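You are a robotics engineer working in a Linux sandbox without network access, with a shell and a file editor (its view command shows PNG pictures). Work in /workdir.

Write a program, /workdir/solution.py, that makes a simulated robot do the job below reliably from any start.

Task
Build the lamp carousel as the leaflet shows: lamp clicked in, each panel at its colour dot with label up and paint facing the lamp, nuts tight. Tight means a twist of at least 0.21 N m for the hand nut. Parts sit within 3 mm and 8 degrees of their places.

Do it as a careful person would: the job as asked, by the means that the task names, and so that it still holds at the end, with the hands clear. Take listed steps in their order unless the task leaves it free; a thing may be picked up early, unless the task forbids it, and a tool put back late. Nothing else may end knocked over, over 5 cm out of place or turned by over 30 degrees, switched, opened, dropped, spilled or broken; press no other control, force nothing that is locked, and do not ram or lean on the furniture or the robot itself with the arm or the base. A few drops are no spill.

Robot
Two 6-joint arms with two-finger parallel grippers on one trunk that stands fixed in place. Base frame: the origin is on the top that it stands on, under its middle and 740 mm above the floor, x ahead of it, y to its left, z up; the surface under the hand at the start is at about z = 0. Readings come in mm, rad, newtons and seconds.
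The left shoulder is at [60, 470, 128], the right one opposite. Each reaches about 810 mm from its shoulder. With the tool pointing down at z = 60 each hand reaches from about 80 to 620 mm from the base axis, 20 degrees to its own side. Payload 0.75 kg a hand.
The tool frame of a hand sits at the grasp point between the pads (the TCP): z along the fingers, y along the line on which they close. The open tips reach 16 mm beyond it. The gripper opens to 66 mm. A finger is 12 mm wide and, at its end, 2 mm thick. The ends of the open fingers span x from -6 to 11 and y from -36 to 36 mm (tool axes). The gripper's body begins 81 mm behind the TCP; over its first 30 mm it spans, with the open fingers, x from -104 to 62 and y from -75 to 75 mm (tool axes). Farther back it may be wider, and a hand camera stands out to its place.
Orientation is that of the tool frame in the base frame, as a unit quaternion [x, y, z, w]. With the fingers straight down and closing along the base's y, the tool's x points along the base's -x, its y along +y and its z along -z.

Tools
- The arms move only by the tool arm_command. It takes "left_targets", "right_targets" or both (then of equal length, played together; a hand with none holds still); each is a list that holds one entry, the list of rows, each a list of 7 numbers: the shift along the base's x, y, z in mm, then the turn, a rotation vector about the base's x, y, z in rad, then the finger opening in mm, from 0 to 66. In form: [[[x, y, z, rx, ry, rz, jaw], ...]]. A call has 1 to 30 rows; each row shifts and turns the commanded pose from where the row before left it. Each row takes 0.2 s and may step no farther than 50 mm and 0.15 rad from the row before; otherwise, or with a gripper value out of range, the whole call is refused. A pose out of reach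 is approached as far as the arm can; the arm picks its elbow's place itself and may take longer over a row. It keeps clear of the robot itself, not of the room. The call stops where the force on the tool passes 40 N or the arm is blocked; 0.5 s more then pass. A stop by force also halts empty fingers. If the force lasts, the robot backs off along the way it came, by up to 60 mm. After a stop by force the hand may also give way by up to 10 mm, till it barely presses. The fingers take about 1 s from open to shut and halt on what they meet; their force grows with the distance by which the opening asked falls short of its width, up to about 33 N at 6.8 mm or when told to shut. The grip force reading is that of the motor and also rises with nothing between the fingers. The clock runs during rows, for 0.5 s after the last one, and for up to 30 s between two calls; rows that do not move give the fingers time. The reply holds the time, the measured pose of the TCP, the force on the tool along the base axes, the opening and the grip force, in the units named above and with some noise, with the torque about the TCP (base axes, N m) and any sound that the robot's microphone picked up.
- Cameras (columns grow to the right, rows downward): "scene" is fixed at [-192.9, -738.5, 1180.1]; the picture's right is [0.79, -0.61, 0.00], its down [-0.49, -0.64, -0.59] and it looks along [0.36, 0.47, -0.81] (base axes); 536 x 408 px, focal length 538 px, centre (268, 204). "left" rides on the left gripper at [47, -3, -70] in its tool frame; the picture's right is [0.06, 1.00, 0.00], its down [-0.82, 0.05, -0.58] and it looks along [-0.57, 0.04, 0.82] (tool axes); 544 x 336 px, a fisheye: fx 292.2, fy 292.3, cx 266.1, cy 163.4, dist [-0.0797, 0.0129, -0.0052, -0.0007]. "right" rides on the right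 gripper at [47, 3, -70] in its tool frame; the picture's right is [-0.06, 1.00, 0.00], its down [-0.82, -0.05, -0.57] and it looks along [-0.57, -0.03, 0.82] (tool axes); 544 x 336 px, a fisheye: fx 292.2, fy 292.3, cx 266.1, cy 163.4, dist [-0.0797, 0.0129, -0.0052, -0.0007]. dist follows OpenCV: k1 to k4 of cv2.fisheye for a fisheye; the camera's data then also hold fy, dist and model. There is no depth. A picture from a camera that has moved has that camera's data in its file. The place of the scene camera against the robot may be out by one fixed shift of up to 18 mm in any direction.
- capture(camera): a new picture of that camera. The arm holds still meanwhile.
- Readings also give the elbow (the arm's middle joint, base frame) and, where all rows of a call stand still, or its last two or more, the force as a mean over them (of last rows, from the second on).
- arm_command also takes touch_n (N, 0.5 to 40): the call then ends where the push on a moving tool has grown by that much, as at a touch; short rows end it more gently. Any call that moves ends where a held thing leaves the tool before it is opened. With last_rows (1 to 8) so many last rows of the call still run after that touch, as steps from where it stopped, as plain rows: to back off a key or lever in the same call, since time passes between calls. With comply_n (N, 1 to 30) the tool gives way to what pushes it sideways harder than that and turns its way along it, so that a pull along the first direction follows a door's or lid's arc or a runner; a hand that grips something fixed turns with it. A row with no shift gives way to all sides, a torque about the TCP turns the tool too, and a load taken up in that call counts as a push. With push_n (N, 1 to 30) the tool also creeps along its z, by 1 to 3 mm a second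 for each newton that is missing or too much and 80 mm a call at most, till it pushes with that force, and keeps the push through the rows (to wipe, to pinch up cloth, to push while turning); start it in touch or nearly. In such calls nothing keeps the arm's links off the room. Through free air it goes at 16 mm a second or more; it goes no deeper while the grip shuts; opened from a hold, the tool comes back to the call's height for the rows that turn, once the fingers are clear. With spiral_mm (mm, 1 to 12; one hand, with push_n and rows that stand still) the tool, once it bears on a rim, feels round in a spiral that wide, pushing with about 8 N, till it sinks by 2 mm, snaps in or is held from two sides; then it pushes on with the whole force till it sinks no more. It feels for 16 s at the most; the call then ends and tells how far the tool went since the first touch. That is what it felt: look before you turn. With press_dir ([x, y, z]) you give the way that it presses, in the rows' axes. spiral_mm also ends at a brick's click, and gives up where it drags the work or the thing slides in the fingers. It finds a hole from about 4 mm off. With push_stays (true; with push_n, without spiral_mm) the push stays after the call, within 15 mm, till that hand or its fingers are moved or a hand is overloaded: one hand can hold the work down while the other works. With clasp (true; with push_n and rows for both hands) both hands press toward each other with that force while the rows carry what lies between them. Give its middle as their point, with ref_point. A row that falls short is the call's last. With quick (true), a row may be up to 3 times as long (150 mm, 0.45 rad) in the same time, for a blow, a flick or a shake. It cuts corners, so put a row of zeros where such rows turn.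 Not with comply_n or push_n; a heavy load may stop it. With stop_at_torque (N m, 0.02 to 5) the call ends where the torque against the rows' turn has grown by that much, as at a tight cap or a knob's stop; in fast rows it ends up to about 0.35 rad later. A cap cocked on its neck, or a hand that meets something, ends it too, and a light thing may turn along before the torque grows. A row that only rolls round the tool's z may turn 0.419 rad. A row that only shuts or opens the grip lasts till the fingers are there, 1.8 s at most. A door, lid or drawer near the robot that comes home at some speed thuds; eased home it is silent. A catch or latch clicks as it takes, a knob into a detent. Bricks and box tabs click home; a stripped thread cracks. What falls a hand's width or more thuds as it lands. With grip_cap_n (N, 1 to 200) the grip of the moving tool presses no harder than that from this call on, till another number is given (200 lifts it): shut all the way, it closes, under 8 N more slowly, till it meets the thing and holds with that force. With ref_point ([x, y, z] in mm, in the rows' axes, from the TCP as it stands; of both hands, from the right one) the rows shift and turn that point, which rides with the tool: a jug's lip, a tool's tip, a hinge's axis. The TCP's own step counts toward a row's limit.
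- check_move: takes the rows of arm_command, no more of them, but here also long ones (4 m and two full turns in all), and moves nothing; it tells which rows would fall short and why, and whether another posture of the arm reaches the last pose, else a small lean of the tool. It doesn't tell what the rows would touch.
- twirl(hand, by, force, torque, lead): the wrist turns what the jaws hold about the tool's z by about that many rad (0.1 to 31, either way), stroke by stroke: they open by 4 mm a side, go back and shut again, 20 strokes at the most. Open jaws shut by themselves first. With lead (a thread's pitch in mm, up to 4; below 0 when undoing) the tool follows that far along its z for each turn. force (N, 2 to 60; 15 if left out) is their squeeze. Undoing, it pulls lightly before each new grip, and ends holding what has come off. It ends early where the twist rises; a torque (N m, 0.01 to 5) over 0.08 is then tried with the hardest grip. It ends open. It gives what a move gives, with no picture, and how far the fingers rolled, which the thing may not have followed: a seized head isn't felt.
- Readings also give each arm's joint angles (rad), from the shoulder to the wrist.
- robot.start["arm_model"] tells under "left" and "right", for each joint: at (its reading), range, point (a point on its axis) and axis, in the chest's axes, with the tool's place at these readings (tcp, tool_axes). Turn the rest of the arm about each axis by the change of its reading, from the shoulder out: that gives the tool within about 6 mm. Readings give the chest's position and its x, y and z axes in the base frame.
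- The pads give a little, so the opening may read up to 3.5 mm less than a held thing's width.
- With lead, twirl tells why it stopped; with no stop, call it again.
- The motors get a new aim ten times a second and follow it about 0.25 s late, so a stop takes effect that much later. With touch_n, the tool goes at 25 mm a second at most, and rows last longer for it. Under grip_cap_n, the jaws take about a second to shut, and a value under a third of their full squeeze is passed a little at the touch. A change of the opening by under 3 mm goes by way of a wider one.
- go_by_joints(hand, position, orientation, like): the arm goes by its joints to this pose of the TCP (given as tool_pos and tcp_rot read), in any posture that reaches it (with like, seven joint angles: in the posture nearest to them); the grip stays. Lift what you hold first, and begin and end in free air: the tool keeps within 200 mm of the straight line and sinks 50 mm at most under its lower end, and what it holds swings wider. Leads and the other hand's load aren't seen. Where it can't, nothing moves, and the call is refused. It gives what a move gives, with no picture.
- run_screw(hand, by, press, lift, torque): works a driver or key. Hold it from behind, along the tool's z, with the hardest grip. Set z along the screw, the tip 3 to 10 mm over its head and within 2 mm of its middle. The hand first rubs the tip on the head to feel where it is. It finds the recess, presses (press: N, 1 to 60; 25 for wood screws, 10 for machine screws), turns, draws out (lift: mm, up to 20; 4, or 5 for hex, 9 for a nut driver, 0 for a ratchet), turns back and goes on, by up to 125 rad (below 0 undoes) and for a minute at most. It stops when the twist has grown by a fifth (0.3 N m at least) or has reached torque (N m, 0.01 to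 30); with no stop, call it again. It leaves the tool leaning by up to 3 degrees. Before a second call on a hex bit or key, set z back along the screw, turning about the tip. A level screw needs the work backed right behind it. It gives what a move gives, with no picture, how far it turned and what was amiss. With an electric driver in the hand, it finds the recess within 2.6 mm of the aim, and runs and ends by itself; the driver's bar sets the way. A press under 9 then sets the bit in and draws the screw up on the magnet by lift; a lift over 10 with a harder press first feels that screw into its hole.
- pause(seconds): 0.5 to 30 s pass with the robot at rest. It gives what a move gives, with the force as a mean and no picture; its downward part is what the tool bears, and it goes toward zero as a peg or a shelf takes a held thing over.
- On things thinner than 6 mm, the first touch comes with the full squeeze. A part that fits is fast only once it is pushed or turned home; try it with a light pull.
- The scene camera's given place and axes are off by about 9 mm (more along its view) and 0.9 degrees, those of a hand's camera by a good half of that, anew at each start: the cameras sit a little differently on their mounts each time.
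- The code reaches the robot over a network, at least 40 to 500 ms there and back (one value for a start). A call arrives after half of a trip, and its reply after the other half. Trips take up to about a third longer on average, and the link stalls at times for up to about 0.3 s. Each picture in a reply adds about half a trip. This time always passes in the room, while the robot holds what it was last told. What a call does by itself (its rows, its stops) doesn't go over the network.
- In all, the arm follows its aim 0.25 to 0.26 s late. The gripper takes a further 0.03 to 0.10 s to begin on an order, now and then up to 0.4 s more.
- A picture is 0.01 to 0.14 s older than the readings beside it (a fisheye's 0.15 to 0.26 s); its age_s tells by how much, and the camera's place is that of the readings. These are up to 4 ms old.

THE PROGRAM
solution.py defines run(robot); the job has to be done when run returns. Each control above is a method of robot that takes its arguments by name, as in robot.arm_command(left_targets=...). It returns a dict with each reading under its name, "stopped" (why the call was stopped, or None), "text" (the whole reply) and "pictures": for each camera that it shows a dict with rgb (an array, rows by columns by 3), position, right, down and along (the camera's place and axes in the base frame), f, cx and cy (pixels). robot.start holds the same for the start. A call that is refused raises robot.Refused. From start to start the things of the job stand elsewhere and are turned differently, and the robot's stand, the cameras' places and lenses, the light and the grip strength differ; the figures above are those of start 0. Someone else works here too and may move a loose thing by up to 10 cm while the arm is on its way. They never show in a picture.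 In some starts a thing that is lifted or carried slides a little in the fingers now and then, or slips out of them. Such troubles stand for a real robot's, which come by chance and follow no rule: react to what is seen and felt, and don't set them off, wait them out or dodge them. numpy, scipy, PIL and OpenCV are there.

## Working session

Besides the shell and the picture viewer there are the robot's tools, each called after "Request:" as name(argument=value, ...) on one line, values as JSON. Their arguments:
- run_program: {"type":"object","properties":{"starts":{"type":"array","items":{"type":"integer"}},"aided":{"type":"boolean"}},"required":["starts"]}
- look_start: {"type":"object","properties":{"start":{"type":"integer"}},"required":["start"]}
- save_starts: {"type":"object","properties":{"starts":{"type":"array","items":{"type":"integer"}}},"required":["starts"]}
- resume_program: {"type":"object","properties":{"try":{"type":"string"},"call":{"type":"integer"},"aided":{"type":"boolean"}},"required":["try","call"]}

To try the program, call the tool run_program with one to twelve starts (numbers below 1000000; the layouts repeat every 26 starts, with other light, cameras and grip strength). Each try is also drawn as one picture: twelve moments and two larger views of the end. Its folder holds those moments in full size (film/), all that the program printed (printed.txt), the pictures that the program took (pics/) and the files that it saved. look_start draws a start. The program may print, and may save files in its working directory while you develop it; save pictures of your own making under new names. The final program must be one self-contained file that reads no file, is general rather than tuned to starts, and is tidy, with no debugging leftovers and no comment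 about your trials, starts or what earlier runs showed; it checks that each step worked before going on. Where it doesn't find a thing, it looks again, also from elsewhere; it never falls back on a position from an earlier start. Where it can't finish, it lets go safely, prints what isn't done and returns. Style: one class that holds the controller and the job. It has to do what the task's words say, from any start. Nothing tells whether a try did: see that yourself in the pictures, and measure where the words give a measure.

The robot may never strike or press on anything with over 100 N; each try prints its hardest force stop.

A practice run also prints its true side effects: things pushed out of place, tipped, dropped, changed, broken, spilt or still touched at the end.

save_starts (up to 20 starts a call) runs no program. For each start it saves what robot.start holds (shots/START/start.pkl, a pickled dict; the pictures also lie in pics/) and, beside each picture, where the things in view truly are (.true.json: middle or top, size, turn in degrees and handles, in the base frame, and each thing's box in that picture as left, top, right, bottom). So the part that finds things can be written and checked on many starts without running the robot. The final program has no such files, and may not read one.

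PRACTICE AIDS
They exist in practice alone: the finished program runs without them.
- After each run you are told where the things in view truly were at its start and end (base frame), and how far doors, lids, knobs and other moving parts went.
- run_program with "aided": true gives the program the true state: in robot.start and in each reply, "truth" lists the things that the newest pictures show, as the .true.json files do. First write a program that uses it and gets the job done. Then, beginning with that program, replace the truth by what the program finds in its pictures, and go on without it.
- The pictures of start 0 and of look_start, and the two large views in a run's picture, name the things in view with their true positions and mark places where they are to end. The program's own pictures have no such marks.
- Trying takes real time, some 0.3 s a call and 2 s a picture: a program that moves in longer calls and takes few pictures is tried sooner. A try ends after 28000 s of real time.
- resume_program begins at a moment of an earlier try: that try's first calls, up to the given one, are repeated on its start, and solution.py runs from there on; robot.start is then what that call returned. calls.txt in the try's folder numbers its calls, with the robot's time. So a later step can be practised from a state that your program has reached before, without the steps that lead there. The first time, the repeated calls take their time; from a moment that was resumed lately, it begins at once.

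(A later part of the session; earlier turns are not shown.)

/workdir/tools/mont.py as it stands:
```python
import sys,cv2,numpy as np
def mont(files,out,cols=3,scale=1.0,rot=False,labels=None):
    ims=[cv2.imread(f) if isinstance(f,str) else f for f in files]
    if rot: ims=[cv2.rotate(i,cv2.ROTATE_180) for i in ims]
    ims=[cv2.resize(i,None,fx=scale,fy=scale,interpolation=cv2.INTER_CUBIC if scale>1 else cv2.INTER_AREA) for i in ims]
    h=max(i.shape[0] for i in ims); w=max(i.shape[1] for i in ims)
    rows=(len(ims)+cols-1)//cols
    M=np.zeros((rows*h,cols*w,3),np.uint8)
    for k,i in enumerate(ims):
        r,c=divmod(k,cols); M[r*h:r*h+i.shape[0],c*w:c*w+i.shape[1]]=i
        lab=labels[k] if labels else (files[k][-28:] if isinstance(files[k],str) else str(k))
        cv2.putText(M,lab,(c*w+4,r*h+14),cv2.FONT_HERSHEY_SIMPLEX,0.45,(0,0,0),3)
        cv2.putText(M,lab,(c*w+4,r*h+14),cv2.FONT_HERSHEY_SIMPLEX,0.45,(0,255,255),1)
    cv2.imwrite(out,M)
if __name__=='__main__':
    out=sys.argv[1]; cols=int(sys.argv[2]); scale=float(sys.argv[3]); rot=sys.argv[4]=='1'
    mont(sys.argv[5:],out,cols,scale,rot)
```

```bash
cd /workdir; cat src/g_job.py
```

```text
    # ------------------------------------------------------------ the job

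    def free_spots(self, thing):
        """Seats on the bare table that both arms reach best."""
        spots = lattice(range(60, 480, 35), range(-210, 220, 35), [0])
        room = clearance(spots[:, None] + np.outer((60, 110), Z), 0, self.solids((thing, self.left, self.right)), 60)
        spots = spots[(room > 55) & (clearance(spots[:, None] + 45 * Z, 0, self.solids((thing, self.left, self.right)), 60) > 44.9)]
        reach = np.maximum(*(length(spots - shoulder) for shoulder in SHOULDER.values()))
        return [seat_on(None, pose(place=spot), 0) for spot in spots[np.argsort(reach)[:24:2]]]

    def click_in(self, arm):
        for _ in range(4):
            if not self.clicked:
                self.push(arm, -3 * Z)
        if not self.clicked:
            raise RuntimeError("the lamp didn't click")

    def fetch(self, thing, seat, stops):
        """Gets a part into a hand, by a grip with which it can go to its seat or to one of the stops."""
        if not any(arm.held is thing for arm in self.arms.values()):
            self.move = self.plan(thing, seat, stops)
            if self.move.merit < 0.01 and thing.seat.slack:
                self.move = max(self.move, self.rescue(thing, seat), key=lambda move: move.merit)
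            self.note("===", thing.name, self.move.arm.name, "merit", round(self.move.merit, 3), "lean", round(np.arccos(-self.move.grip[2, 2] * 0.99999) / DEG), "final" if self.move.seat is seat else "relay" if self.move.seat else "rescue", apply(self.move.grip, PINCH))
            if self.move.merit <= 0:
                raise RuntimeError(f"no grip brings the {thing.name} to its place")
            self.park(self.other(self.move.arm))
            self.take(thing, self.move)
        if thing.kind == "panel" and thing.seat.slack:
            self.check_paint(self.move.arm)
        for _ in range(4):
            self.move.seat = self.destination(self.move, [seat, *stops])
            if self.move.seat:
                return
            self.hand_over(self.move.arm, [seat, *stops])
        self.lay_down(self.move.arm)
        raise RuntimeError(f"no hand got a good hold of the {thing.name}")

    def carry(self, thing, seat, stops):
        """One move of a part, to its seat or to a stop on the way there."""
        self.fetch(thing, seat, stops)
        arm, self.clicked = self.move.arm, False
        local = self.put(arm, self.move.seat)
        if self.move.seat is seat and thing.kind == "nut":
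            arm.held, thing.seat = None, seat
            self.assume(thing, self.base, shift(*local[:2, 3], THREAD_START - LEAD * thing.turned)
                        @ spin(2, heading(self.relative(thing, self.base)[:3, 0])), (0.3, 0.3, 0.3, 0.005, 0.005, 0.1))
            return
        if self.move.seat is seat and thing.kind == "lamp":
            self.click_in(arm)
        self.release(arm, self.move.seat, local)
        self.inspect(thing, local, arm)

    def inspect(self, thing, local, arm):
        """Checks that a part has stayed where a hand let go of it."""
        lookers = [self.other(arm), arm, arm, self.other(arm)] if thing.parent else [arm, arm]
        for k, looker in enumerate(lookers):
            if k >= len(lookers) / 2:
                self.watch(looker, thing, self.base)
            shot = self.snap(looker)
            self.see(shot, self.base)
            if self.see(shot, thing, 0.52, spread(2, 2, 6, 0.03, 0.03, 0.03)):
                self.note("left", k, to_twist(inverse(local) @ thing.local) * np.repeat([1, 1 / DEG], 3))
                self.real(thing)
                if not thing.parent or (thing.local - local)[2, 3] < 4:
                    return
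        thing.seat = seat_on(thing.parent, local, thing.seat.gates[0])
        raise RuntimeError(f"the {thing.name} hasn't stayed in place")

    def back_off(self, arm):
        """Opens a hand that carries nothing, and draws a hand out from between the parts."""
        if arm.held and not self.feels(arm):
            self.lose(arm)
        if arm.held is None and arm.jaw < 1:
            self.set_jaw(arm, arm.opening + 12)
        if self.room(arm, arm.joints, self.solids((arm, arm.held))) < 15:
            self.slide(arm, 35 * (Z if arm.held else -self.frame(arm)[:3, 2]), PINCH, free=False)

    def regroup(self, thing):
        """After a mishap: frees the hands, looks over the table and finds again whatever has moved."""
        for arm in self.arms.values():
            self.back_off(arm)
        shots = []
        missing = [each for each in self.things if each.kind in MARKS and each.kind in EDGES and each.parent is None and each is not thing]
        for views in OVERLOOKS:
            shots += self.overlook(views)
            missing = [each for each in missing if not self.find_again(shots, each)]
            if not any(each is self.base for each in missing) and self.recover(shots, thing):
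                self.fell_at = None
                return
        raise LookupError(f"lost sight of the {'base' if any(each is self.base for each in missing) else thing.name}")

    def find_again(self, shots, thing):
        if self.confirm(shots, thing):
            return True
        if thing is self.base:
            self.loosen(thing, 9 * SHIFTED)
            return self.confirm(shots, thing) or self.find_base(shots)
        return thing.kind in MARKS and thing.parent is None and not thing.seat.slack and self.find(shots, thing.kind, thing)

    def recover(self, shots, thing):
        """Makes sure of the part that is wanted, be it in a hand, where it stood, or wherever it has fallen."""
        middle = apply(self.frame(thing), MIDDLE[thing.kind] * Z)
        for arm in self.arms.values():
            if arm.held is thing:
                if self.unseen < 4 or any(self.see(self.look_at(middle, 170, 280, lambda eye: self.rng.random()), thing, 0.6, self.play(arm, 5, 4, 0.3, 0.2)) for _ in range(3)):
                    self.unseen = 0
                    return True
                self.lay_down(arm)
        if self.fell_at is None:
            return not thing.seat.slack and self.find_again(shots, thing) or self.hunt(shots, thing, middle)
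        return self.hunt(shots, thing, self.fell_at)

    def fit(self, thing, seat, stops=()):
        """Brings a part to its seat, going on from wherever a mishap leaves it."""
        trouble, moves, self.misfits = None, 0, []
        for _ in range(10):
            try:
                if trouble:
                    self.regroup(thing)
                trouble = None
                if thing.seat is not seat:
                    spots = self.free_spots(thing) if thing.kind in STANDS_ALONE else []
                    self.carry(thing, seat, [*stops, *spots] if moves < 2 else [])
                    moves += 1
                if thing.seat is seat:
                    if thing.kind == "panel":
                        self.stand_upright(thing)
                    if thing.kind == "nut":
                        self.screw_down(thing, self.move)
                    return
            except RuntimeError as mishap:
                self.note("MISHAP", mishap)
                print(f"Trying again: {mishap}.")
                trouble, moves = mishap, 0
                self.misfits += [(arm.name, self.frame(arm)) for arm in self.arms.values() if self.fell_at is None]
        raise RuntimeError(f"gave up on the {thing.name}")

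    def fit_alike(self, kind, seats, relay):
        """Brings like parts to their seats, the one that is hardest to reach first."""
        parts = self.named(kind)
        seats = sorted(seats, key=lambda seat: self.plan(parts[0], seat).merit)
        for k, seat in enumerate(seats):
            part = max(parts, key=lambda each: self.plan(each, seat, self.free_spots(each)[:4] * (not relay)).merit)
            parts = [each for each in parts if each is not part]
            self.fit(part, seat, seats[k + 1:] * relay)
            self.to_do.remove(kind)

    def build(self):
        """The steps of the leaflet, in its order."""
        self.survey()
        slots = {colour + " panel": seat_on(self.base, slot, HOLDER_TOP - PLATE) for colour, slot in SLOTS.items()}
        seats = {"lamp": seat_on(self.base, shift(0, 0, PLATE), SOCKET_TOP - PLATE),
                 "narrow tube": seat_on(self.base, shift(0, 0, PLATE), 126, SOCKET_TOP - PLATE),
                 "wide tube": seat_on(self.base, shift(0, 0, PLATE), 126, HUB_TOP - PLATE),
                 "lid": seat_on(self.base, shift(0, 0, 123), 19), **slots}
        while self.to_do[0] in seats:
            name = self.to_do[0]
            self.fit(*self.named(name), seats[name], [slots[each] for each in self.to_do[1:] if each in slots and name in slots])
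            self.to_do.remove(name)
        self.fit_alike("spacer", [seat_on(self.base, rod @ shift(0, 0, PLATE), ROD_TOP - PLATE, near=10) for rod in RODS], True)
        for name in slots:
            self.fit(*self.named(name), slots[name])
        self.fit(*self.named("ring"), seat_on(self.base, shift(0, 0, 138), ROD_TOP - 138))
        self.to_do.remove("ring")
        self.fit_alike("nut", [seat_on(self.base, rod @ shift(0, 0, ROD_TOP - 3), 3, lean=7 * DEG) for rod in RODS], False)

    def withdraw(self):
        """Puts back or lays down what a hand still holds, and takes both hands away from the work."""
        for arm in self.arms.values():
            with suppress(RuntimeError, self.robot.Refused):
                if arm.held and self.feels(arm) and not arm.held.seat.slack:
                    self.release(arm, arm.held.seat, self.put(arm, arm.held.seat))
            with suppress(RuntimeError, self.robot.Refused):
                self.back_off(arm)
                if arm.held:
                    self.lay_down(arm)
                self.park(arm)

    def work(self):
        try:
            self.build()
            print("The carousel is built.")
        except (RuntimeError, LookupError, self.robot.Refused) as reason:
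            self.note(__import__("traceback").format_exc())
            print(f"Stopped: {reason}. Not done: {', '.join(self.to_do)}.")
        self.withdraw()


def run(robot):
    Builder(robot).work()
```

```bash
cd /workdir; cp -r src bak/src_10; ls runs | tail -15; d=runs/027_start141; ls $d | head -20; python3 tools/mont.py tmp/m.png 3 1 0 $d/ov/0345.jpg $d/ov/0349.jpg $d/ov/0356.jpg $d/ov/0362.jpg $d/ov/0560.jpg $d/ov/0579.jpg
```

```text
026_start131
026_start132
026_start133
027_start134
027_start135
027_start136
027_start137
027_start138
027_start139
027_start140
027_start141
027_start142
027_start143
027_start144
027_start145
calls.txt
dev.txt
film
film.png
fr.pkl
log.pkl
ov
pics
printed.txt
solution.py
st
start.pkl
```

```bash
cd /workdir; cat src/c_parts.py
```

```text
# ---------------------------------------------------------------- the parts
# A part's frame lies at the middle of its underside. The base's x points to the yellow dot, a panel's x out of its back.

PLATE, HUB_TOP, SOCKET_TOP, HOLDER_TOP, ROD_TOP, ROD_CIRCLE, PAINT_TOP = 16.0, 24.0, 30.0, 32.0, 153.0, 93.0, 100.0
SLOTS = {colour: spin(2, k * 60 * DEG) @ shift(78, 0, PLATE) for k, colour in enumerate(HUES)}
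RODS = [spin(2, angle * DEG) @ shift(ROD_CIRCLE, 0, 0) for angle in (30, 150, 270)]
DOT = np.array([18., 0, 0])
ALL_TURNS = spin(2, np.arange(24) * 15 * DEG)
SHEET = spin(1, 30 * DEG)
HOLDER = box((-5.45, 5.45), (-28.9, 28.9), (0, HOLDER_TOP - PLATE))
RACK_SLOTS = [shift(x, y, 8) for x, y in product((-38, 38), (62, 0, -62))]
RACK_PEGS = [shift(0, y, 6) for y in (78, 26, -26, -78)]
SOLIDS = {
    "base": [drum(107, 0, PLATE), drum(20, PLATE, HUB_TOP), drum(11.75, PLATE, SOCKET_TOP),
             *copies(SLOTS.values(), HOLDER), *copies(RODS, drum(4, PLATE, ROD_TOP))],
    "leaflet": [box((0, 190), (-212, 212), (0, 3)), *placed(SHEET, [box((-6, 12), (-216, 216), (0, 305))])],
    "panel rack": [box((-57, 57), (-91, 91), (0, 8)), *copies(RACK_SLOTS, HOLDER)],
    "lamp rack": [box((-25, 25), (-102, 102), (0, 6)), *placed(RACK_PEGS[0], [drum(9, 0, 14)]), *copies(RACK_PEGS[1:], drum(4, 0, 30))],
    "ring stand": [box((-104, 104), (-8, 8), (0, 14)), box((-8, 8), (-104, 104), (0, 14))],
    "lamp": [drum(3, 0, 126), drum(7, 14, 110)],
    "narrow tube": [drum(15, 0, 114)],
    "wide tube": [drum(23.5, 0, 114)],
    "lid": [drum(20, 0, 7), drum(25, 7, 17)],
    "panel": [box((-1.5, 1.5), (-25, 25), (0, 120))],
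    "spacer": [drum(7, 0, 122)],
    "ring": copies(spin(2, np.arange(12) * 30 * DEG), box((66, 102), (-20, 20), (0, 6))),
    "nut": [drum(7.3, 0, 5), drum(13, 5, 16)],
}


def base_edges(eye):
    out = [rim(107, PLATE, "not mat", 72), rim(11.75, SOCKET_TOP, "light", 24), rim(-4.1, SOCKET_TOP - 1, "light", 12),
           end_arc(eye, 19.9, HUB_TOP, 1, "dark", 30)]
    for slot in SLOTS.values():
        local = apply(inverse(slot), eye)
        holder = box_outline(local, HOLDER, "dark", 5)
        edges = [holder[holder[:, 2] > 4], rim(8.25, 0, "vivid", 16, DOT[:2])]
        for side in (-1, 1):
            if -side * local[0] > -0.3 * local[2] and abs(local[0]) < 0.9 * local[2]:
                edges.append(line((side * 2.6, -22, 13.9), (side * 2.6, 22, 13.9), side * X, "dark", 8))
        out.append(moved(slot, np.vstack(edges)))
    return np.vstack(out)


def panel_rack_edges(eye):
    return box_outline(eye, SOLIDS["panel rack"][0], "dark", 5)


def lamp_rack_edges(eye):
    return box_outline(eye, SOLIDS["lamp rack"][0], "dark", 5)


def lamp_edges(eye):
    return np.vstack([flanks(eye, 2.9, 111, 124, "warm", 6), end_arc(eye, 2.3, 125.7, 1, "warm", 10),
                      flanks(eye, 3.8, 2, 13, "warm", 8), end_arc(eye, 2.8, 0, -1, "warm", 12),
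                      flanks(eye, 5.6, 28, 92, ("not mat", "light"), 20),
                      drum_outline(eye, 6.8, 93.5, 109.3, EITHER, 14, 5), drum_outline(eye, 6.8, 14.7, 26.5, EITHER, 14, 5)])


def narrow_tube_edges(eye):
    return drum_outline(eye, 14.7, 0, 114, "glassy", 40, 26)


def wide_tube_edges(eye):
    return drum_outline(eye, 23.5, 0, 114, "warm", 48, 26)


def lid_edges(eye):
    face = rim(-15, 0, EITHER, 40) if eye[2] < 0 else end_arc(eye, 4.4, 16, -1, "dark", 16)
    return np.vstack([drum_outline(eye, 24.8, 7.3, 16.8, ("light", "dull"), 60, 3), face])


def panel_edges(eye):
    edges = box_outline(eye, SOLIDS["panel"][0], EITHER, 4, creases=True)
    if eye[0] > -0.2 * length(eye - 60 * Z):
        return edges
    corners, paint = np.array([(-1.5, -25, 0), (-1.5, 25, 0), (-1.5, 25, PAINT_TOP), (-1.5, -25, PAINT_TOP)]), ("vivid", "dark")
    return np.vstack([edges[edges[:, 2] > PAINT_TOP + 2], *(line(corners[k - 1], corners[k], way, paint, count) for k, way, count in
                                                  zip(range(4), (-Y, -Z, Y, Z), (24, 12, 24, 12)))])


def spacer_edges(eye):
    return drum_outline(eye, 7, 0, 122, "blue", 24, 28)


def ring_edges(eye):
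    inner = rim(-66, 6, "red", 60)
    inner[facing(inner, eye), 2] = 0
    return np.vstack([drum_outline(eye, 104, 0, 6, "red", 90, 0), inner, *(rim(-5, 5, "red", 14, rod[:2, 3]) for rod in RODS)])


def nut_edges(eye):
    """The outline of the star-shaped knob, and of its collar when seen from the side."""
    star, out = spin(2, np.arange(16) * np.pi / 8)[:, :3, 0] * np.tile((14, 11.8), 8)[:, None], []
    for start, end in zip(star, np.roll(star, -1, 0)):
        up = -1 if (eye @ unit(start + end) > 13) == (eye[2] > 16) else 1
        level = (10.5 + 5.5 * up) * Z
        out.append(line(start + level, end + level, unit(np.cross(end - start, Z)) + 0.3 * up * Z, "dark", 3, 0.2))
    bearings, elevation = wrapped(heading(star - eye) - heading(-eye)), np.arctan2(abs(eye[2] - 10), length(eye[:2]))
    if elevation < 75 * DEG:
        out += [line(tip + 5 * Z, tip + 16 * Z, unit(tip), "dark", 6, 0.15) for tip in star[[bearings.argmin(), bearings.argmax()]]]
    if elevation < 35 * DEG:
        out += [flanks(eye, 7.3, 0, 4, "dark", 3), end_arc(eye, 7.3, 0, -1, "dark", 20)]
    return np.vstack(out)


def finger_edges(opening):
    out = []
    for side in (-1, 1):
        back, front, far, side_low, side_high = np.array(
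            [(-2, -0.08, 16), (7.8, -0.04, 16), (-20.6, 5.1, -35), (7.8, 1.9, 16), (18.9, 26.3, -40)]) * (1, side, 1) + side * opening / 2 * Y
        out += [line(back, far, -X, "dark", 24), line(back, front, Z, "dark", 8, 0.2), line(side_low, side_high, (1, 0.3 * side, 0.3), "dark", 20)]
    return np.vstack(out)


EDGES = {"base": base_edges, "panel rack": panel_rack_edges, "lamp rack": lamp_rack_edges, "lamp": lamp_edges,
         "narrow tube": narrow_tube_edges, "wide tube": wide_tube_edges, "lid": lid_edges, "panel": panel_edges,
         "spacer": spacer_edges, "ring": ring_edges, "nut": nut_edges}


def circles(radii, heights, count=12):
    return np.vstack([rim(radius, height, "light", count)[:, :3] for radius, height in product(radii, heights)])


def lattice(xs, ys, zs):
    return np.array(list(product(xs, ys, zs)), float)


def fringe(x, y, z):
    """Points round a rectangle."""
    return np.vstack([lattice((-x, x), np.linspace(-y, y, 14), [z]), lattice(np.linspace(-x, x, int(14 * x / y)), (-y, y), [z])])


# By what a thing is first found: groups of points that show a tint, and the turns that have to be tried.
MARKS = {
    "base": ([("white", circles((35, 55, 100), [PLATE])), ("mat", circles([118], [0], 36)),
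              ("black", np.vstack([apply(slot, lattice([0], (-22, -8, 8, 22), [12])) for slot in SLOTS.values()]))], (0, 60, 4)),
    "leaflet": ([("white", apply(SHEET, np.vstack([lattice([0], np.linspace(-200, 200, 15), [12]), lattice([0], (-202, 202), range(30, 160, 20))]))),
                 ("mat", np.vstack([lattice([-10], np.linspace(-200, 200, 15), [0]), lattice(range(0, 70, 10), (-222, 222), [0])]))], (-40, 40, 2)),
    "panel rack": ([("black", fringe(51, 85, 8)), ("mat", fringe(67, 101, 0))], (0, 180, 3)),
    "lamp rack": ([("black", fringe(19, 96, 6)), ("mat", fringe(35, 112, 0)), ("blue", lattice([0], (-78, -26, 26), (40, 70, 100))),
                   ("black", lattice((-18, 18), (66, 80, 94), [6])), ("mat", lattice((-15, 0, 15), (-114, -130), [0]))], (0, 360, 3)),
    "ring": ([("red", circles((72, 98), [6], 18)), ("mat", circles([116], [0], 24))], (0, 1, 1)),
    "ring stand": ([(tint, np.vstack(apply(ALL_TURNS[::6], lattice((35, 45, 55), (-aside, aside), [12])))) for tint, aside in (("black", 5), ("mat", 16))], (0, 90, 3)),
    "narrow tube": ([("glassy", circles([9], (12, 40, 72, 104), 6)), ("mat", circles([24], [0]))], (0, 1, 1)),
    "wide tube": ([("amber", circles([16], (12, 40, 72, 104), 6)), ("mat", circles([33], [0]))], (0, 1, 1)),
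    "lid": ([("white", circles((12, 20), [16])), ("mat", circles([36], [0]))], (0, 1, 1)),
    "nut": ([("black", circles([8], [12], 8)), ("mat", circles([23], [4]))], (0, 1, 1)),
}
TINT_OF = {"base": "pale", "leaflet": "motley", "panel rack": "black", "lamp rack": "black", "ring stand": "black", "lamp": "pale",
           "narrow tube": "glassy", "wide tube": "amber", "lid": "pale", "panel": "pale", "spacer": "blue", "ring": "red", "nut": "black"}
MIDDLE = {"lamp": 60, "narrow tube": 57, "wide tube": 57, "lid": 12, "panel": 60, "spacer": 61, "ring": 3, "nut": 10.5}
EITHER_WAY_UP, SQUAT = ("narrow tube", "wide tube", "spacer", "ring"), ("lid", "nut")
ATTITUDES = np.array([spin(2, yaw * DEG) @ spin(1, lean * DEG) for lean in range(0, 181, 45)
                      for yaw in (range(0, 360, 45) if lean % 180 else (0, 15, 30))])
PANEL_CORNERS = np.array([(0, -25, -60), (0, 25, -60), (0, 25, 60), (0, -25, 60)])
PANEL_BORDER = np.vstack([np.linspace(PANEL_CORNERS[k - 1], PANEL_CORNERS[k], count, endpoint=False) for k, count in enumerate((10, 5, 10, 5))])


def flips_about(middle):
    """A part as it is, and turned upside down about this height."""
    return shift(0, 0, middle) @ spin(0, np.array([0, np.pi])) @ shift(0, 0, -middle)


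def tumbled(kind, aside, turn):
    """Doubt about a part that may lie in any way."""
    about = adjoint(shift(0, 0, MIDDLE[kind]))
    small = 3 if kind in SQUAT else 1
    return about @ spread(aside, aside, aside, small * turn, small * turn, {"panel": turn, "nut": 0.2, "ring": turn}.get(kind, 1e-4)) @ about.T


ROBOT_SOLIDS = [drum(55, 0, 60), drum(38, 0, 120), *placed(shift(0, 0, 100) @ spin(1, -18 * DEG), [drum(30, 0, 700)]),
                *(solid for place in SHOULDER.values() for solid in placed(shift(*place[:2], 0), [drum(112, 0, 22), drum(76, 0, 190)]))]


# ---------------------------------------------------------------- how the parts are held

PINCH, HOVER, LOOSELY = np.array([2.0, 0, 10.0]), 45, 6
SHIFTED = spread(5, 5, 0.02, 1e-4, 1e-4, 0.05)
# A panel has play in its slot. It stands upright, or leans to one side until it touches both walls.
STANCES = shift(np.array([0, 0.5, -0.5]), 0, 0) @ spin(1, np.array([0, -4.2, 4.2]) * DEG)
LEANS = np.array([0, 8, 16, 24, 32, 40, 50, -10, -20, -30, -40]) * DEG


def steepness(tools):
    """Above zero where a tool points down enough. High above the table it may lie level."""
    return np.clip((tools[..., 2, 3] - 240) / 100, -0.4, 0.15) - tools[..., 2, 2]


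def grips(places, yaws=(0,), leans=LEANS):
    """Tool poses in a part's frame that pinch it at one of these places."""
    return np.array([place @ pointing(yaw, lean) @ pose(place=-PINCH) for place, yaw, lean in product(places, yaws, leans)])


def holding(width, gap, force, options, turns=ALL_TURNS):
    """How wide a part is in the fingers, the gap on each side before they shut, and the turns that leave it alike."""
    return Record(width=width, opening=min(66, width + 2 * gap), force=force, grips=options, turns=turns)


ACROSS = (90 * DEG, -90 * DEG)
HOLDS = {
    "lamp": holding(14, 10, 200, grips([shift(0, 0, 101)])),
    "narrow tube": holding(30, 10, 20, grips([shift(0, 0, 100)])),
    "wide tube": holding(47, 10, 20, grips([shift(0, 0, 100)])),
    "lid": holding(50, 8, 20, grips([shift(0, 0, 12)])),
    "panel": holding(3, 10, 200, grips([shift(0, y, 108) for y in (0, -10, 10)], ACROSS), ALL_TURNS[:1]),
    "spacer": holding(14, 6, 200, grips([shift(0, 0, 106)])),
    "ring": holding(38, 10, 200, grips(ALL_TURNS @ shift(85, 0, 2), ACROSS, LEANS[[0, 2, 4, 8]]), ALL_TURNS[::8]),
    "nut": holding(26, 9, 200, grips([shift(-1, 0, 11)], leans=np.array([0, 4, 8, 12, 16, 24, 32, 42, -12, -24]) * DEG)),
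}


@lru_cache(maxsize=None)
def any_holds(kind):
    """Every way to pinch a part that keeps it clear of the palm. The lamp is only held by its caps."""
    usual, leans = HOLDS[kind], np.arange(-180, 180, 15) * DEG
    heights = {"lamp": (21, 101), "lid": [12], "nut": [11], "ring": [2]}.get(kind, np.linspace(14, 2 * MIDDLE[kind] - 14, 5))
    ways = [(usual.width, grips(shift(0, 0, heights), heading(ALL_TURNS[:, :3, 0]), leans))]
    if kind == "panel":
        by_edges = [grips(shift(0, 0, heights), (roll, roll + np.pi), leans) @ shift(0, 0, 25 * abs(roll)) for roll in (0, -0.17, 0.17, -0.35, 0.35)]
        ways = [(50, np.vstack(by_edges)), (3, grips(pose(place=lattice([0], (-13, 0, 13), heights)), ACROSS, leans))]
    elif kind == "ring":
        ways = [(usual.width, usual.grips)]
    return [holding(width, 8, usual.force, options[hand_gaps(options, width, SOLIDS[kind], False) > 8]) for width, options in ways]


# A nut runs down its rod by this many rad. The wrist's axis meets the pads at SPINDLE, and the hand sweeps SWEEP round it.
THREAD_START, LEAD, RUN_DOWN, TIGHT = 151.6, 1.25 / (2 * np.pi), 38.0, 0.21
SPINDLE, SWEEP = np.array([1.6, 0, 10.0]), [drum(75, -84, -43), drum(124, -160, -79), drum(42, -245, -105)]


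# Where a part that has caught on its opening is tried next.
FEELERS = np.array([(0, 0), (0, 0), (0, 0), (0.8, 0), (-0.8, 0), (0, 0), (0, 1), (0, -1), (0, 0), (1.5, 1), (-1.5, -1), (1.5, -1), (-1.5, 1)])


def seat_on(parent, local, *gates, lean=np.inf, near=3, slack=0):
    """A place for a part: the heights at which it passes an opening on its way down, and how far the tool may lean.

    The part may be let go once it is this near. Where a part has fallen, the fingertips may meet the table up to slack
    before they are fully round it.
    """
    return Record(parent=parent, local=local, gates=gates, lean=lean, near=near, slack=slack)


# ---------------------------------------------------------------- the table

CELL = 4.0
TABLE = (250, -70), (370, 560)
ROOM_WALLS = [box((640, 1000), (-900, 900), (0, 200))]
UNSEEN_WALLS = ROOM_WALLS + [box((-150, 640), (-640, 430), (0, 156)), box((470, 640), (-340, 220), (0, 275))]
# Where a hand looks over the table from, round after round: x, y to its own side, turn towards the middle and lean.
OVERLOOKS = (((230, 430, 90, -10), (120, 300, 20, -5), (300, 180, 70, 0), (330, 260, 150, -10)),
             ((400, 400, 40, -5), (60, 230, 80, 0), (180, 130, 10, -5), (260, 420, -40, -10)),
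             ((330, 330, 0, -15), (40, 260, 0, 10), (380, 260, 110, -15), (200, 250, 120, -10)))

STANDS_ALONE = ("narrow tube", "wide tube", "lid", "nut")
STEPS = ["lamp", "narrow tube", "wide tube", "lid", "blue panel", "yellow panel", "red panel", "orange panel", "green panel",
         "purple panel", *["spacer"] * 3, "ring", *["nut"] * 3]
```

View /workdir/tmp/m.png

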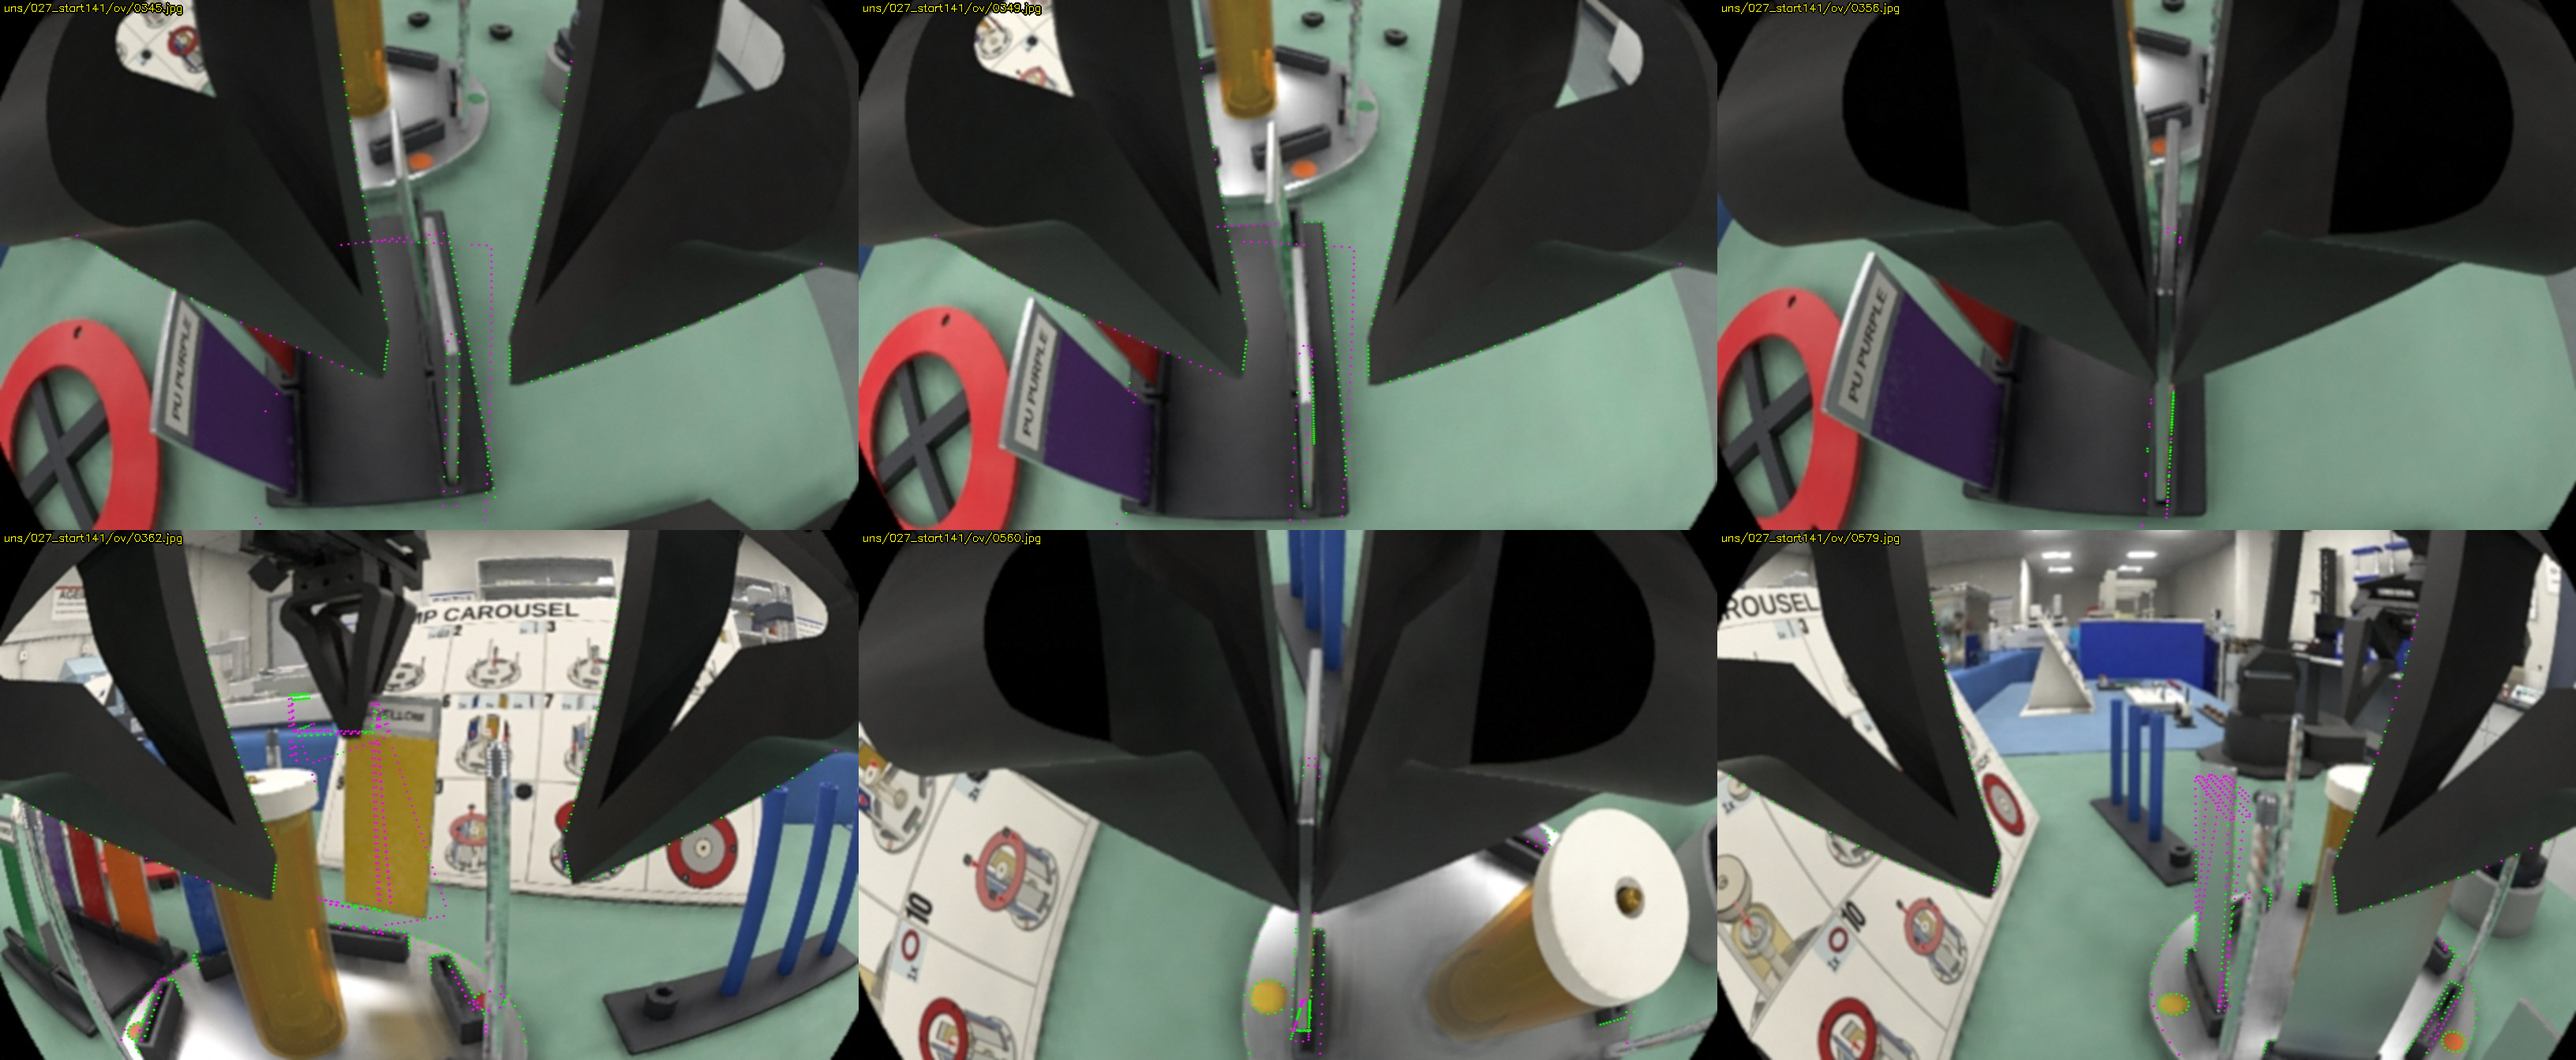

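```bash
cd /workdir; cat src/x_dev.py; grep -n "===\|MISHAP\|STRAIGHTEN" runs/027_start141/dev.txt | cut -c1-170 | head -70
```

```text
# ================= dev harness
import pickle, time, os, traceback, copy
cv2.setNumThreads(1)
np.set_printoptions(precision=2, suppress=True, linewidth=220)


def tilt(frame):
    return np.arccos(np.clip(frame[2, 2], -1, 1))


class Tap:
    def __init__(s, robot):
        s.r = robot; s.start = robot.start; s.Refused = getattr(robot, 'Refused', KeyError); s.n = 0; s.log = []; s.truth = {}; s.events = []; s.t = 0; s.fr = []

    def __getattr__(s, name):
        if name.startswith('_'): raise AttributeError(name)
        def call(**k):
            r = getattr(s.r, name)(**k); s.n += 1; s.t = r.get('time_s', s.t)
            if r.get('heard') or r.get('stopped'): s.events.append((s.n, r.get('heard'), r.get('stopped')))
            s.log.append((s.n, name, k, {a: b for a, b in r.items() if a != 'pictures'}))
            if 'truth' in r and name == 'capture': s.truth = r['truth']
            return r
        return call


def overlay(shot, marks, sc=2):
    im = cv2.resize(shot.lens['rgb'][:, :, ::-1], None, fx=sc, fy=sc, interpolation=cv2.INTER_CUBIC).copy()
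    for name, uv, fits in marks:
        for p, f in zip(uv, fits):
            cv2.circle(im, tuple(np.round(((p + 0.5) * sc - 0.5) * 16).astype(int)), 14, (0, 255, 0) if f > .5 else (255, 0, 255), -1, cv2.LINE_AA, 4)
    return cv2.rotate(im, cv2.ROTATE_180)


class Dev(Builder):
    quiet = False; files = True

    def __init__(s, robot):
        s.out = open('dev.txt', 'a') if s.files else None; s.shot = None
        Builder.__init__(s, robot if isinstance(robot, Tap) else Tap(robot))

    def note(s, *a):
        while getattr(s.robot, 'events', None): s.note('EVENT', s.robot.events.pop(0))
        t = f'[{s.robot.n} {s.robot.t:.0f}s cpu{time.process_time():.0f}] ' + ' '.join(str(x) for x in a)
        if s.out: s.out.write(t + '\n'); s.out.flush()
        elif not s.quiet: print(t)

    def state(s):
        return {k: v for k, v in s.__dict__.items() if k not in ('robot', 'out', 'shot')}

    def flush_shot(s):
        if s.shot is not None and s.files:
            os.makedirs('ov', exist_ok=True); cv2.imwrite(f'ov/{s.shot.n:04d}.jpg', overlay(s.shot, s.shot.marks), [1, 88])
        s.shot = None

    def prepare(s, arm, picture):
        s.flush_shot()
        if s.files:
            os.makedirs('st', exist_ok=True); pickle.dump((s.state(), arm.name, picture), open(f'st/{s.robot.n:04d}.pkl', 'wb'))
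        shot = Builder.prepare(s, arm, picture); s.mark(shot); return shot

    def mark(s, shot):
        if not hasattr(shot, 'marks'): shot.marks = []; shot.n = s.robot.n; s.shot = shot

    def match(s, shot, thing, *a, **k):
        s.mark(shot); fr = s.relative(thing, shot.arm.camera); sg = np.sqrt(np.diag(s.doubt(thing, shot.arm.camera)))
        f = Builder.match(s, shot, thing, *a, **k)
        if f is not None:
            shot.marks.append((thing.name, project(shot.lens, apply(fr @ from_twist(f.twist), f.edges[:, :3])), f.fits))
            if thing.kind != 'hand' or f.share < 0.8:
                s.note(f'  {shot.arm.name[0]} sees {thing.name} n{len(f.edges)} sh{f.share:.2f} sur{f.surprise:.1f}', f.twist[:3].round(1), (f.twist[3:] / DEG).round(1), 'sg', sg[:3].round(1), (sg[3:] / DEG).round(1))
        else: s.note(f'  {shot.arm.name[0]} no view of {thing.name}')
        return f

    def travel(s, arm, tool, **k):
        r = Builder.travel(s, arm, tool, **k)
        e = to_twist(inverse(tool) @ s.frame(arm))
        s.note('travel', arm.name[0], tool[:3, 3].round(), 'q', arm.joints, 'miss', e[:3].round(1), (e[3:] / DEG).round(1), '' if r else 'NO WAY'); return r

    def slide(s, arm, way, point=(0, 0, 0), *a, **k):
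        p = apply(s.frame(arm), point); Builder.slide(s, arm, way, point, *a, **k)
        s.note('slide', arm.name[0], way.round(1), 'miss', (apply(s.frame(arm), point) - p - way).round(1))

    def learn_lag(s, arm, joints, aims, turned, free):
        s.robot.fr.append((s.robot.n, arm.name, joints, aims, arm.joints, free, arm.in_step, arm.held.kind if arm.held else None, arm.lag.copy()))
        Builder.learn_lag(s, arm, joints, aims, turned, free)

    def set_jaw(s, arm, *a, **k):
        Builder.set_jaw(s, arm, *a, **k); s.note('jaw', arm.name[0], arm.jaw, '->', arm.opening, s.reply[arm.name + '_gripper_force'])

    def save(s, tag):
        pickle.dump((s.state(), s.robot.n), open(f'ck_{tag}.pkl', 'wb')); s.note('CHECKPOINT', tag)

    @classmethod
    def resume(c, robot, path):
        s = c.__new__(c); s.out = open('dev.txt', 'a'); s.shot = None; s.robot = Tap(robot)
        st, s.robot.n = pickle.load(open('/workdir/runs/' + path, 'rb')); s.__dict__.update(st); return s

    def real(s, thing):
        names = {'lamp': 'xenon lamp', 'narrow tube': 'narrow filter tube', 'wide tube': 'wide filter tube', 'lid': 'filter lid', 'spacer': 'spacer tube', 'ring': 'top ring', 'nut': 'hand nut', 'base': 'carousel base'}
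        name = names.get(thing.kind) or thing.name.replace('panel', 'exposure panel')
        tr = s.robot.truth; tr = tr['things'] if isinstance(tr, dict) and tr else tr
        s.note('TRUE', thing.name, [(t['centre'], t['yaw'], t['tilt']) for t in tr if t['name'] == name], 'est', s.frame(thing)[:3, 3].round(1))

    def finish(s):
        s.flush_shot(); pickle.dump(s.robot.log, open('log.pkl', 'wb')); pickle.dump(s.robot.fr, open('fr.pkl', 'wb'))

    def from_truth(s, truth):
        tr = {}
        for t in (truth['things'] if isinstance(truth, dict) else truth): tr.setdefault(t['name'], []).append(t)
        at = lambda t, a=0, z=0: shift(t['centre'][0], t['centre'][1], z) @ spin(2, (t['yaw'] + a) * DEG)
        flat = lambda d, a: (d, d, 0.02, 1e-4, 1e-4, a * DEG)
        s.base = s.add('base', at(tr['carousel base'][0], 90), flat(2, 1))
        P = np.array([tr[c + ' exposure panel'][0]['centre'] for c in ('yellow', 'blue', 'purple', 'orange') if c + ' exposure panel' in tr])
        t = tr['red exposure panel'][0]; s.panel_rack = s.add('panel rack', at(t, 90) @ shift(-38, 0, 0), flat(3, 1))
        s.panels = {c: s.add('panel', sl, (0.7, 0.8, 0.1, 0.01, 0.03, 0.015), s.panel_rack, c + ' panel') for c, sl in zip(('yellow', 'green', 'blue', 'purple', 'red', 'orange'), RACK_SLOTS)}
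        s.lamp_rack = s.add('lamp rack', at(tr['xenon lamp'][0], 90) @ shift(0, -78, 0), flat(2, 1))
        s.lamp = s.add('lamp', RACK_PEGS[0], (0.5, 0.5, 0.1, 0.015, 0.015, 1e-4), s.lamp_rack)
        s.spacers = [s.add('spacer', p, (0.5, 0.5, 0.1, 0.01, 0.01, 1e-4), s.lamp_rack) for p in RACK_PEGS[1:]]
        s.narrow = s.add('narrow tube', at(tr['narrow filter tube'][0]), flat(2, 0.01))
        s.wide = s.add('wide tube', at(tr['wide filter tube'][0]), flat(2, 0.01))
        s.lid = s.add('lid', at(tr['filter lid'][0]), flat(2, 0.01))
        s.ring = s.add('ring', at(tr['top ring'][0], 90, 14), flat(2, 1))
        s.nuts = [s.add('nut', at(t), flat(2, 0.01)) for t in tr.get('hand nut', [])]
        s.walls = ROOM_WALLS
        for t in s.things: t.seat = seat_on(t.parent, t.local, {'lamp': 14, 'spacer': 30, 'panel': 16}.get(t.kind, 0))
141:[24 57s cpu7] === lamp right merit 0.98 lean 8 final [  0.   0. 101.]
151:[33 69s cpu7] MISHAP the lamp has slipped out
352:[69 167s cpu19] === lamp right merit 0.953 lean 8 final [  0.   0. 101.]
408:[98 201s cpu20] === narrow tube right merit 0.924 lean 16 final [  0.   0. 100.]
480:[144 269s cpu23] === wide tube right merit 0.924 lean 16 final [ -0.   0. 100.]
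553:[194 348s cpu26] === lid right merit 0.35 lean 8 final [-0.  0. 12.]
606:[229 403s cpu29] === blue panel left merit 0.985 lean 0 final [  0. -10. 108.]
619:[240 419s cpu30] MISHAP the blue panel has slipped out
1091:[303 594s cpu60] === blue panel left merit 0.705 lean 24 final [  0.   0. 108.]
1158:[342 648s cpu62] === yellow panel left merit 0.976 lean 0 final [  0. -10. 108.]
1582:[516 833s cpu71] MISHAP the yellow panel doesn't go in
1803:[586 942s cpu78] STRAIGHTEN yellow panel right 0.969 lean 8
1844:[608 971s cpu79] STRAIGHTEN yellow panel right 0.969 lean 8
1884:[629 1000s cpu81] STRAIGHTEN yellow panel right 0.904 lean 16
1926:[652 1034s cpu83] STRAIGHTEN yellow panel right 0.969 lean 8
1942:[666 1055s cpu83] === red panel left merit 0.574 lean 16 final [  0.   0. 108.]
2026:[715 1131s cpu88] === orange panel left merit 0.901 lean 0 final [  0. -10. 108.]
2084:[751 1182s cpu90] === green panel left merit 0.735 lean 0 final [  0.  10. 108.]
2145:[790 1241s cpu92] === purple panel left merit 0.823 lean 0 final [  0. -10. 108.]
2211:[829 1296s cpu94] === spacer right merit 0.251 lean 40 final [ -0.   0. 106.]
2267:[867 1354s cpu96] === spacer right merit 0.434 lean 24 final [  0.   0. 106.]
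2323:[902 1406s cpu98] === spacer right merit 0.522 lean 0 final [  0.   0. 106.]
2399:[942 1474s cpu102] STRAIGHTEN yellow panel left 0.987 lean 0
2411:[952 1490s cpu102] MISHAP the left arm stopped: stopped in row 3 (left hand): the force on the tool passed its limit at 42 N (the readings are from after the stop); 
2521:[982 1549s cpu105] STRAIGHTEN yellow panel right 0.969 lean 8
2563:[1004 1580s cpu106] STRAIGHTEN yellow panel right 0.967 lean 8
2601:[1024 1608s cpu108] STRAIGHTEN yellow panel right 0.969 lean 8
2661:[1051 1652s cpu111] === ring left merit 0.861 lean 0 final [22.  82.1  2. ]
2707:[1081 1696s cpu115] === nut right merit 0.162 lean 0 relay [ 0.26 -0.97 11.  ]
2736:[1099 1724s cpu116] === nut left merit 0.314 lean 4 final [ 0.71  0.71 11.  ]
2863:[1200 1935s cpu120] === nut right merit 0.162 lean 0 relay [-0.71 -0.71 11.  ]
2868:[1203 1944s cpu120] MISHAP the nut isn't where it was
2936:[1223 1986s cpu122] === nut right merit 0.161 lean 0 relay [-0.71 -0.71 11.  ]
2959:[1240 2013s cpu123] === nut left merit 0.318 lean 4 final [ 0.71 -0.71 11.  ]
3097:[1344 2229s cpu126] === nut right merit 0.48 lean 0 final [-0.87 -0.5  11.  ]
```

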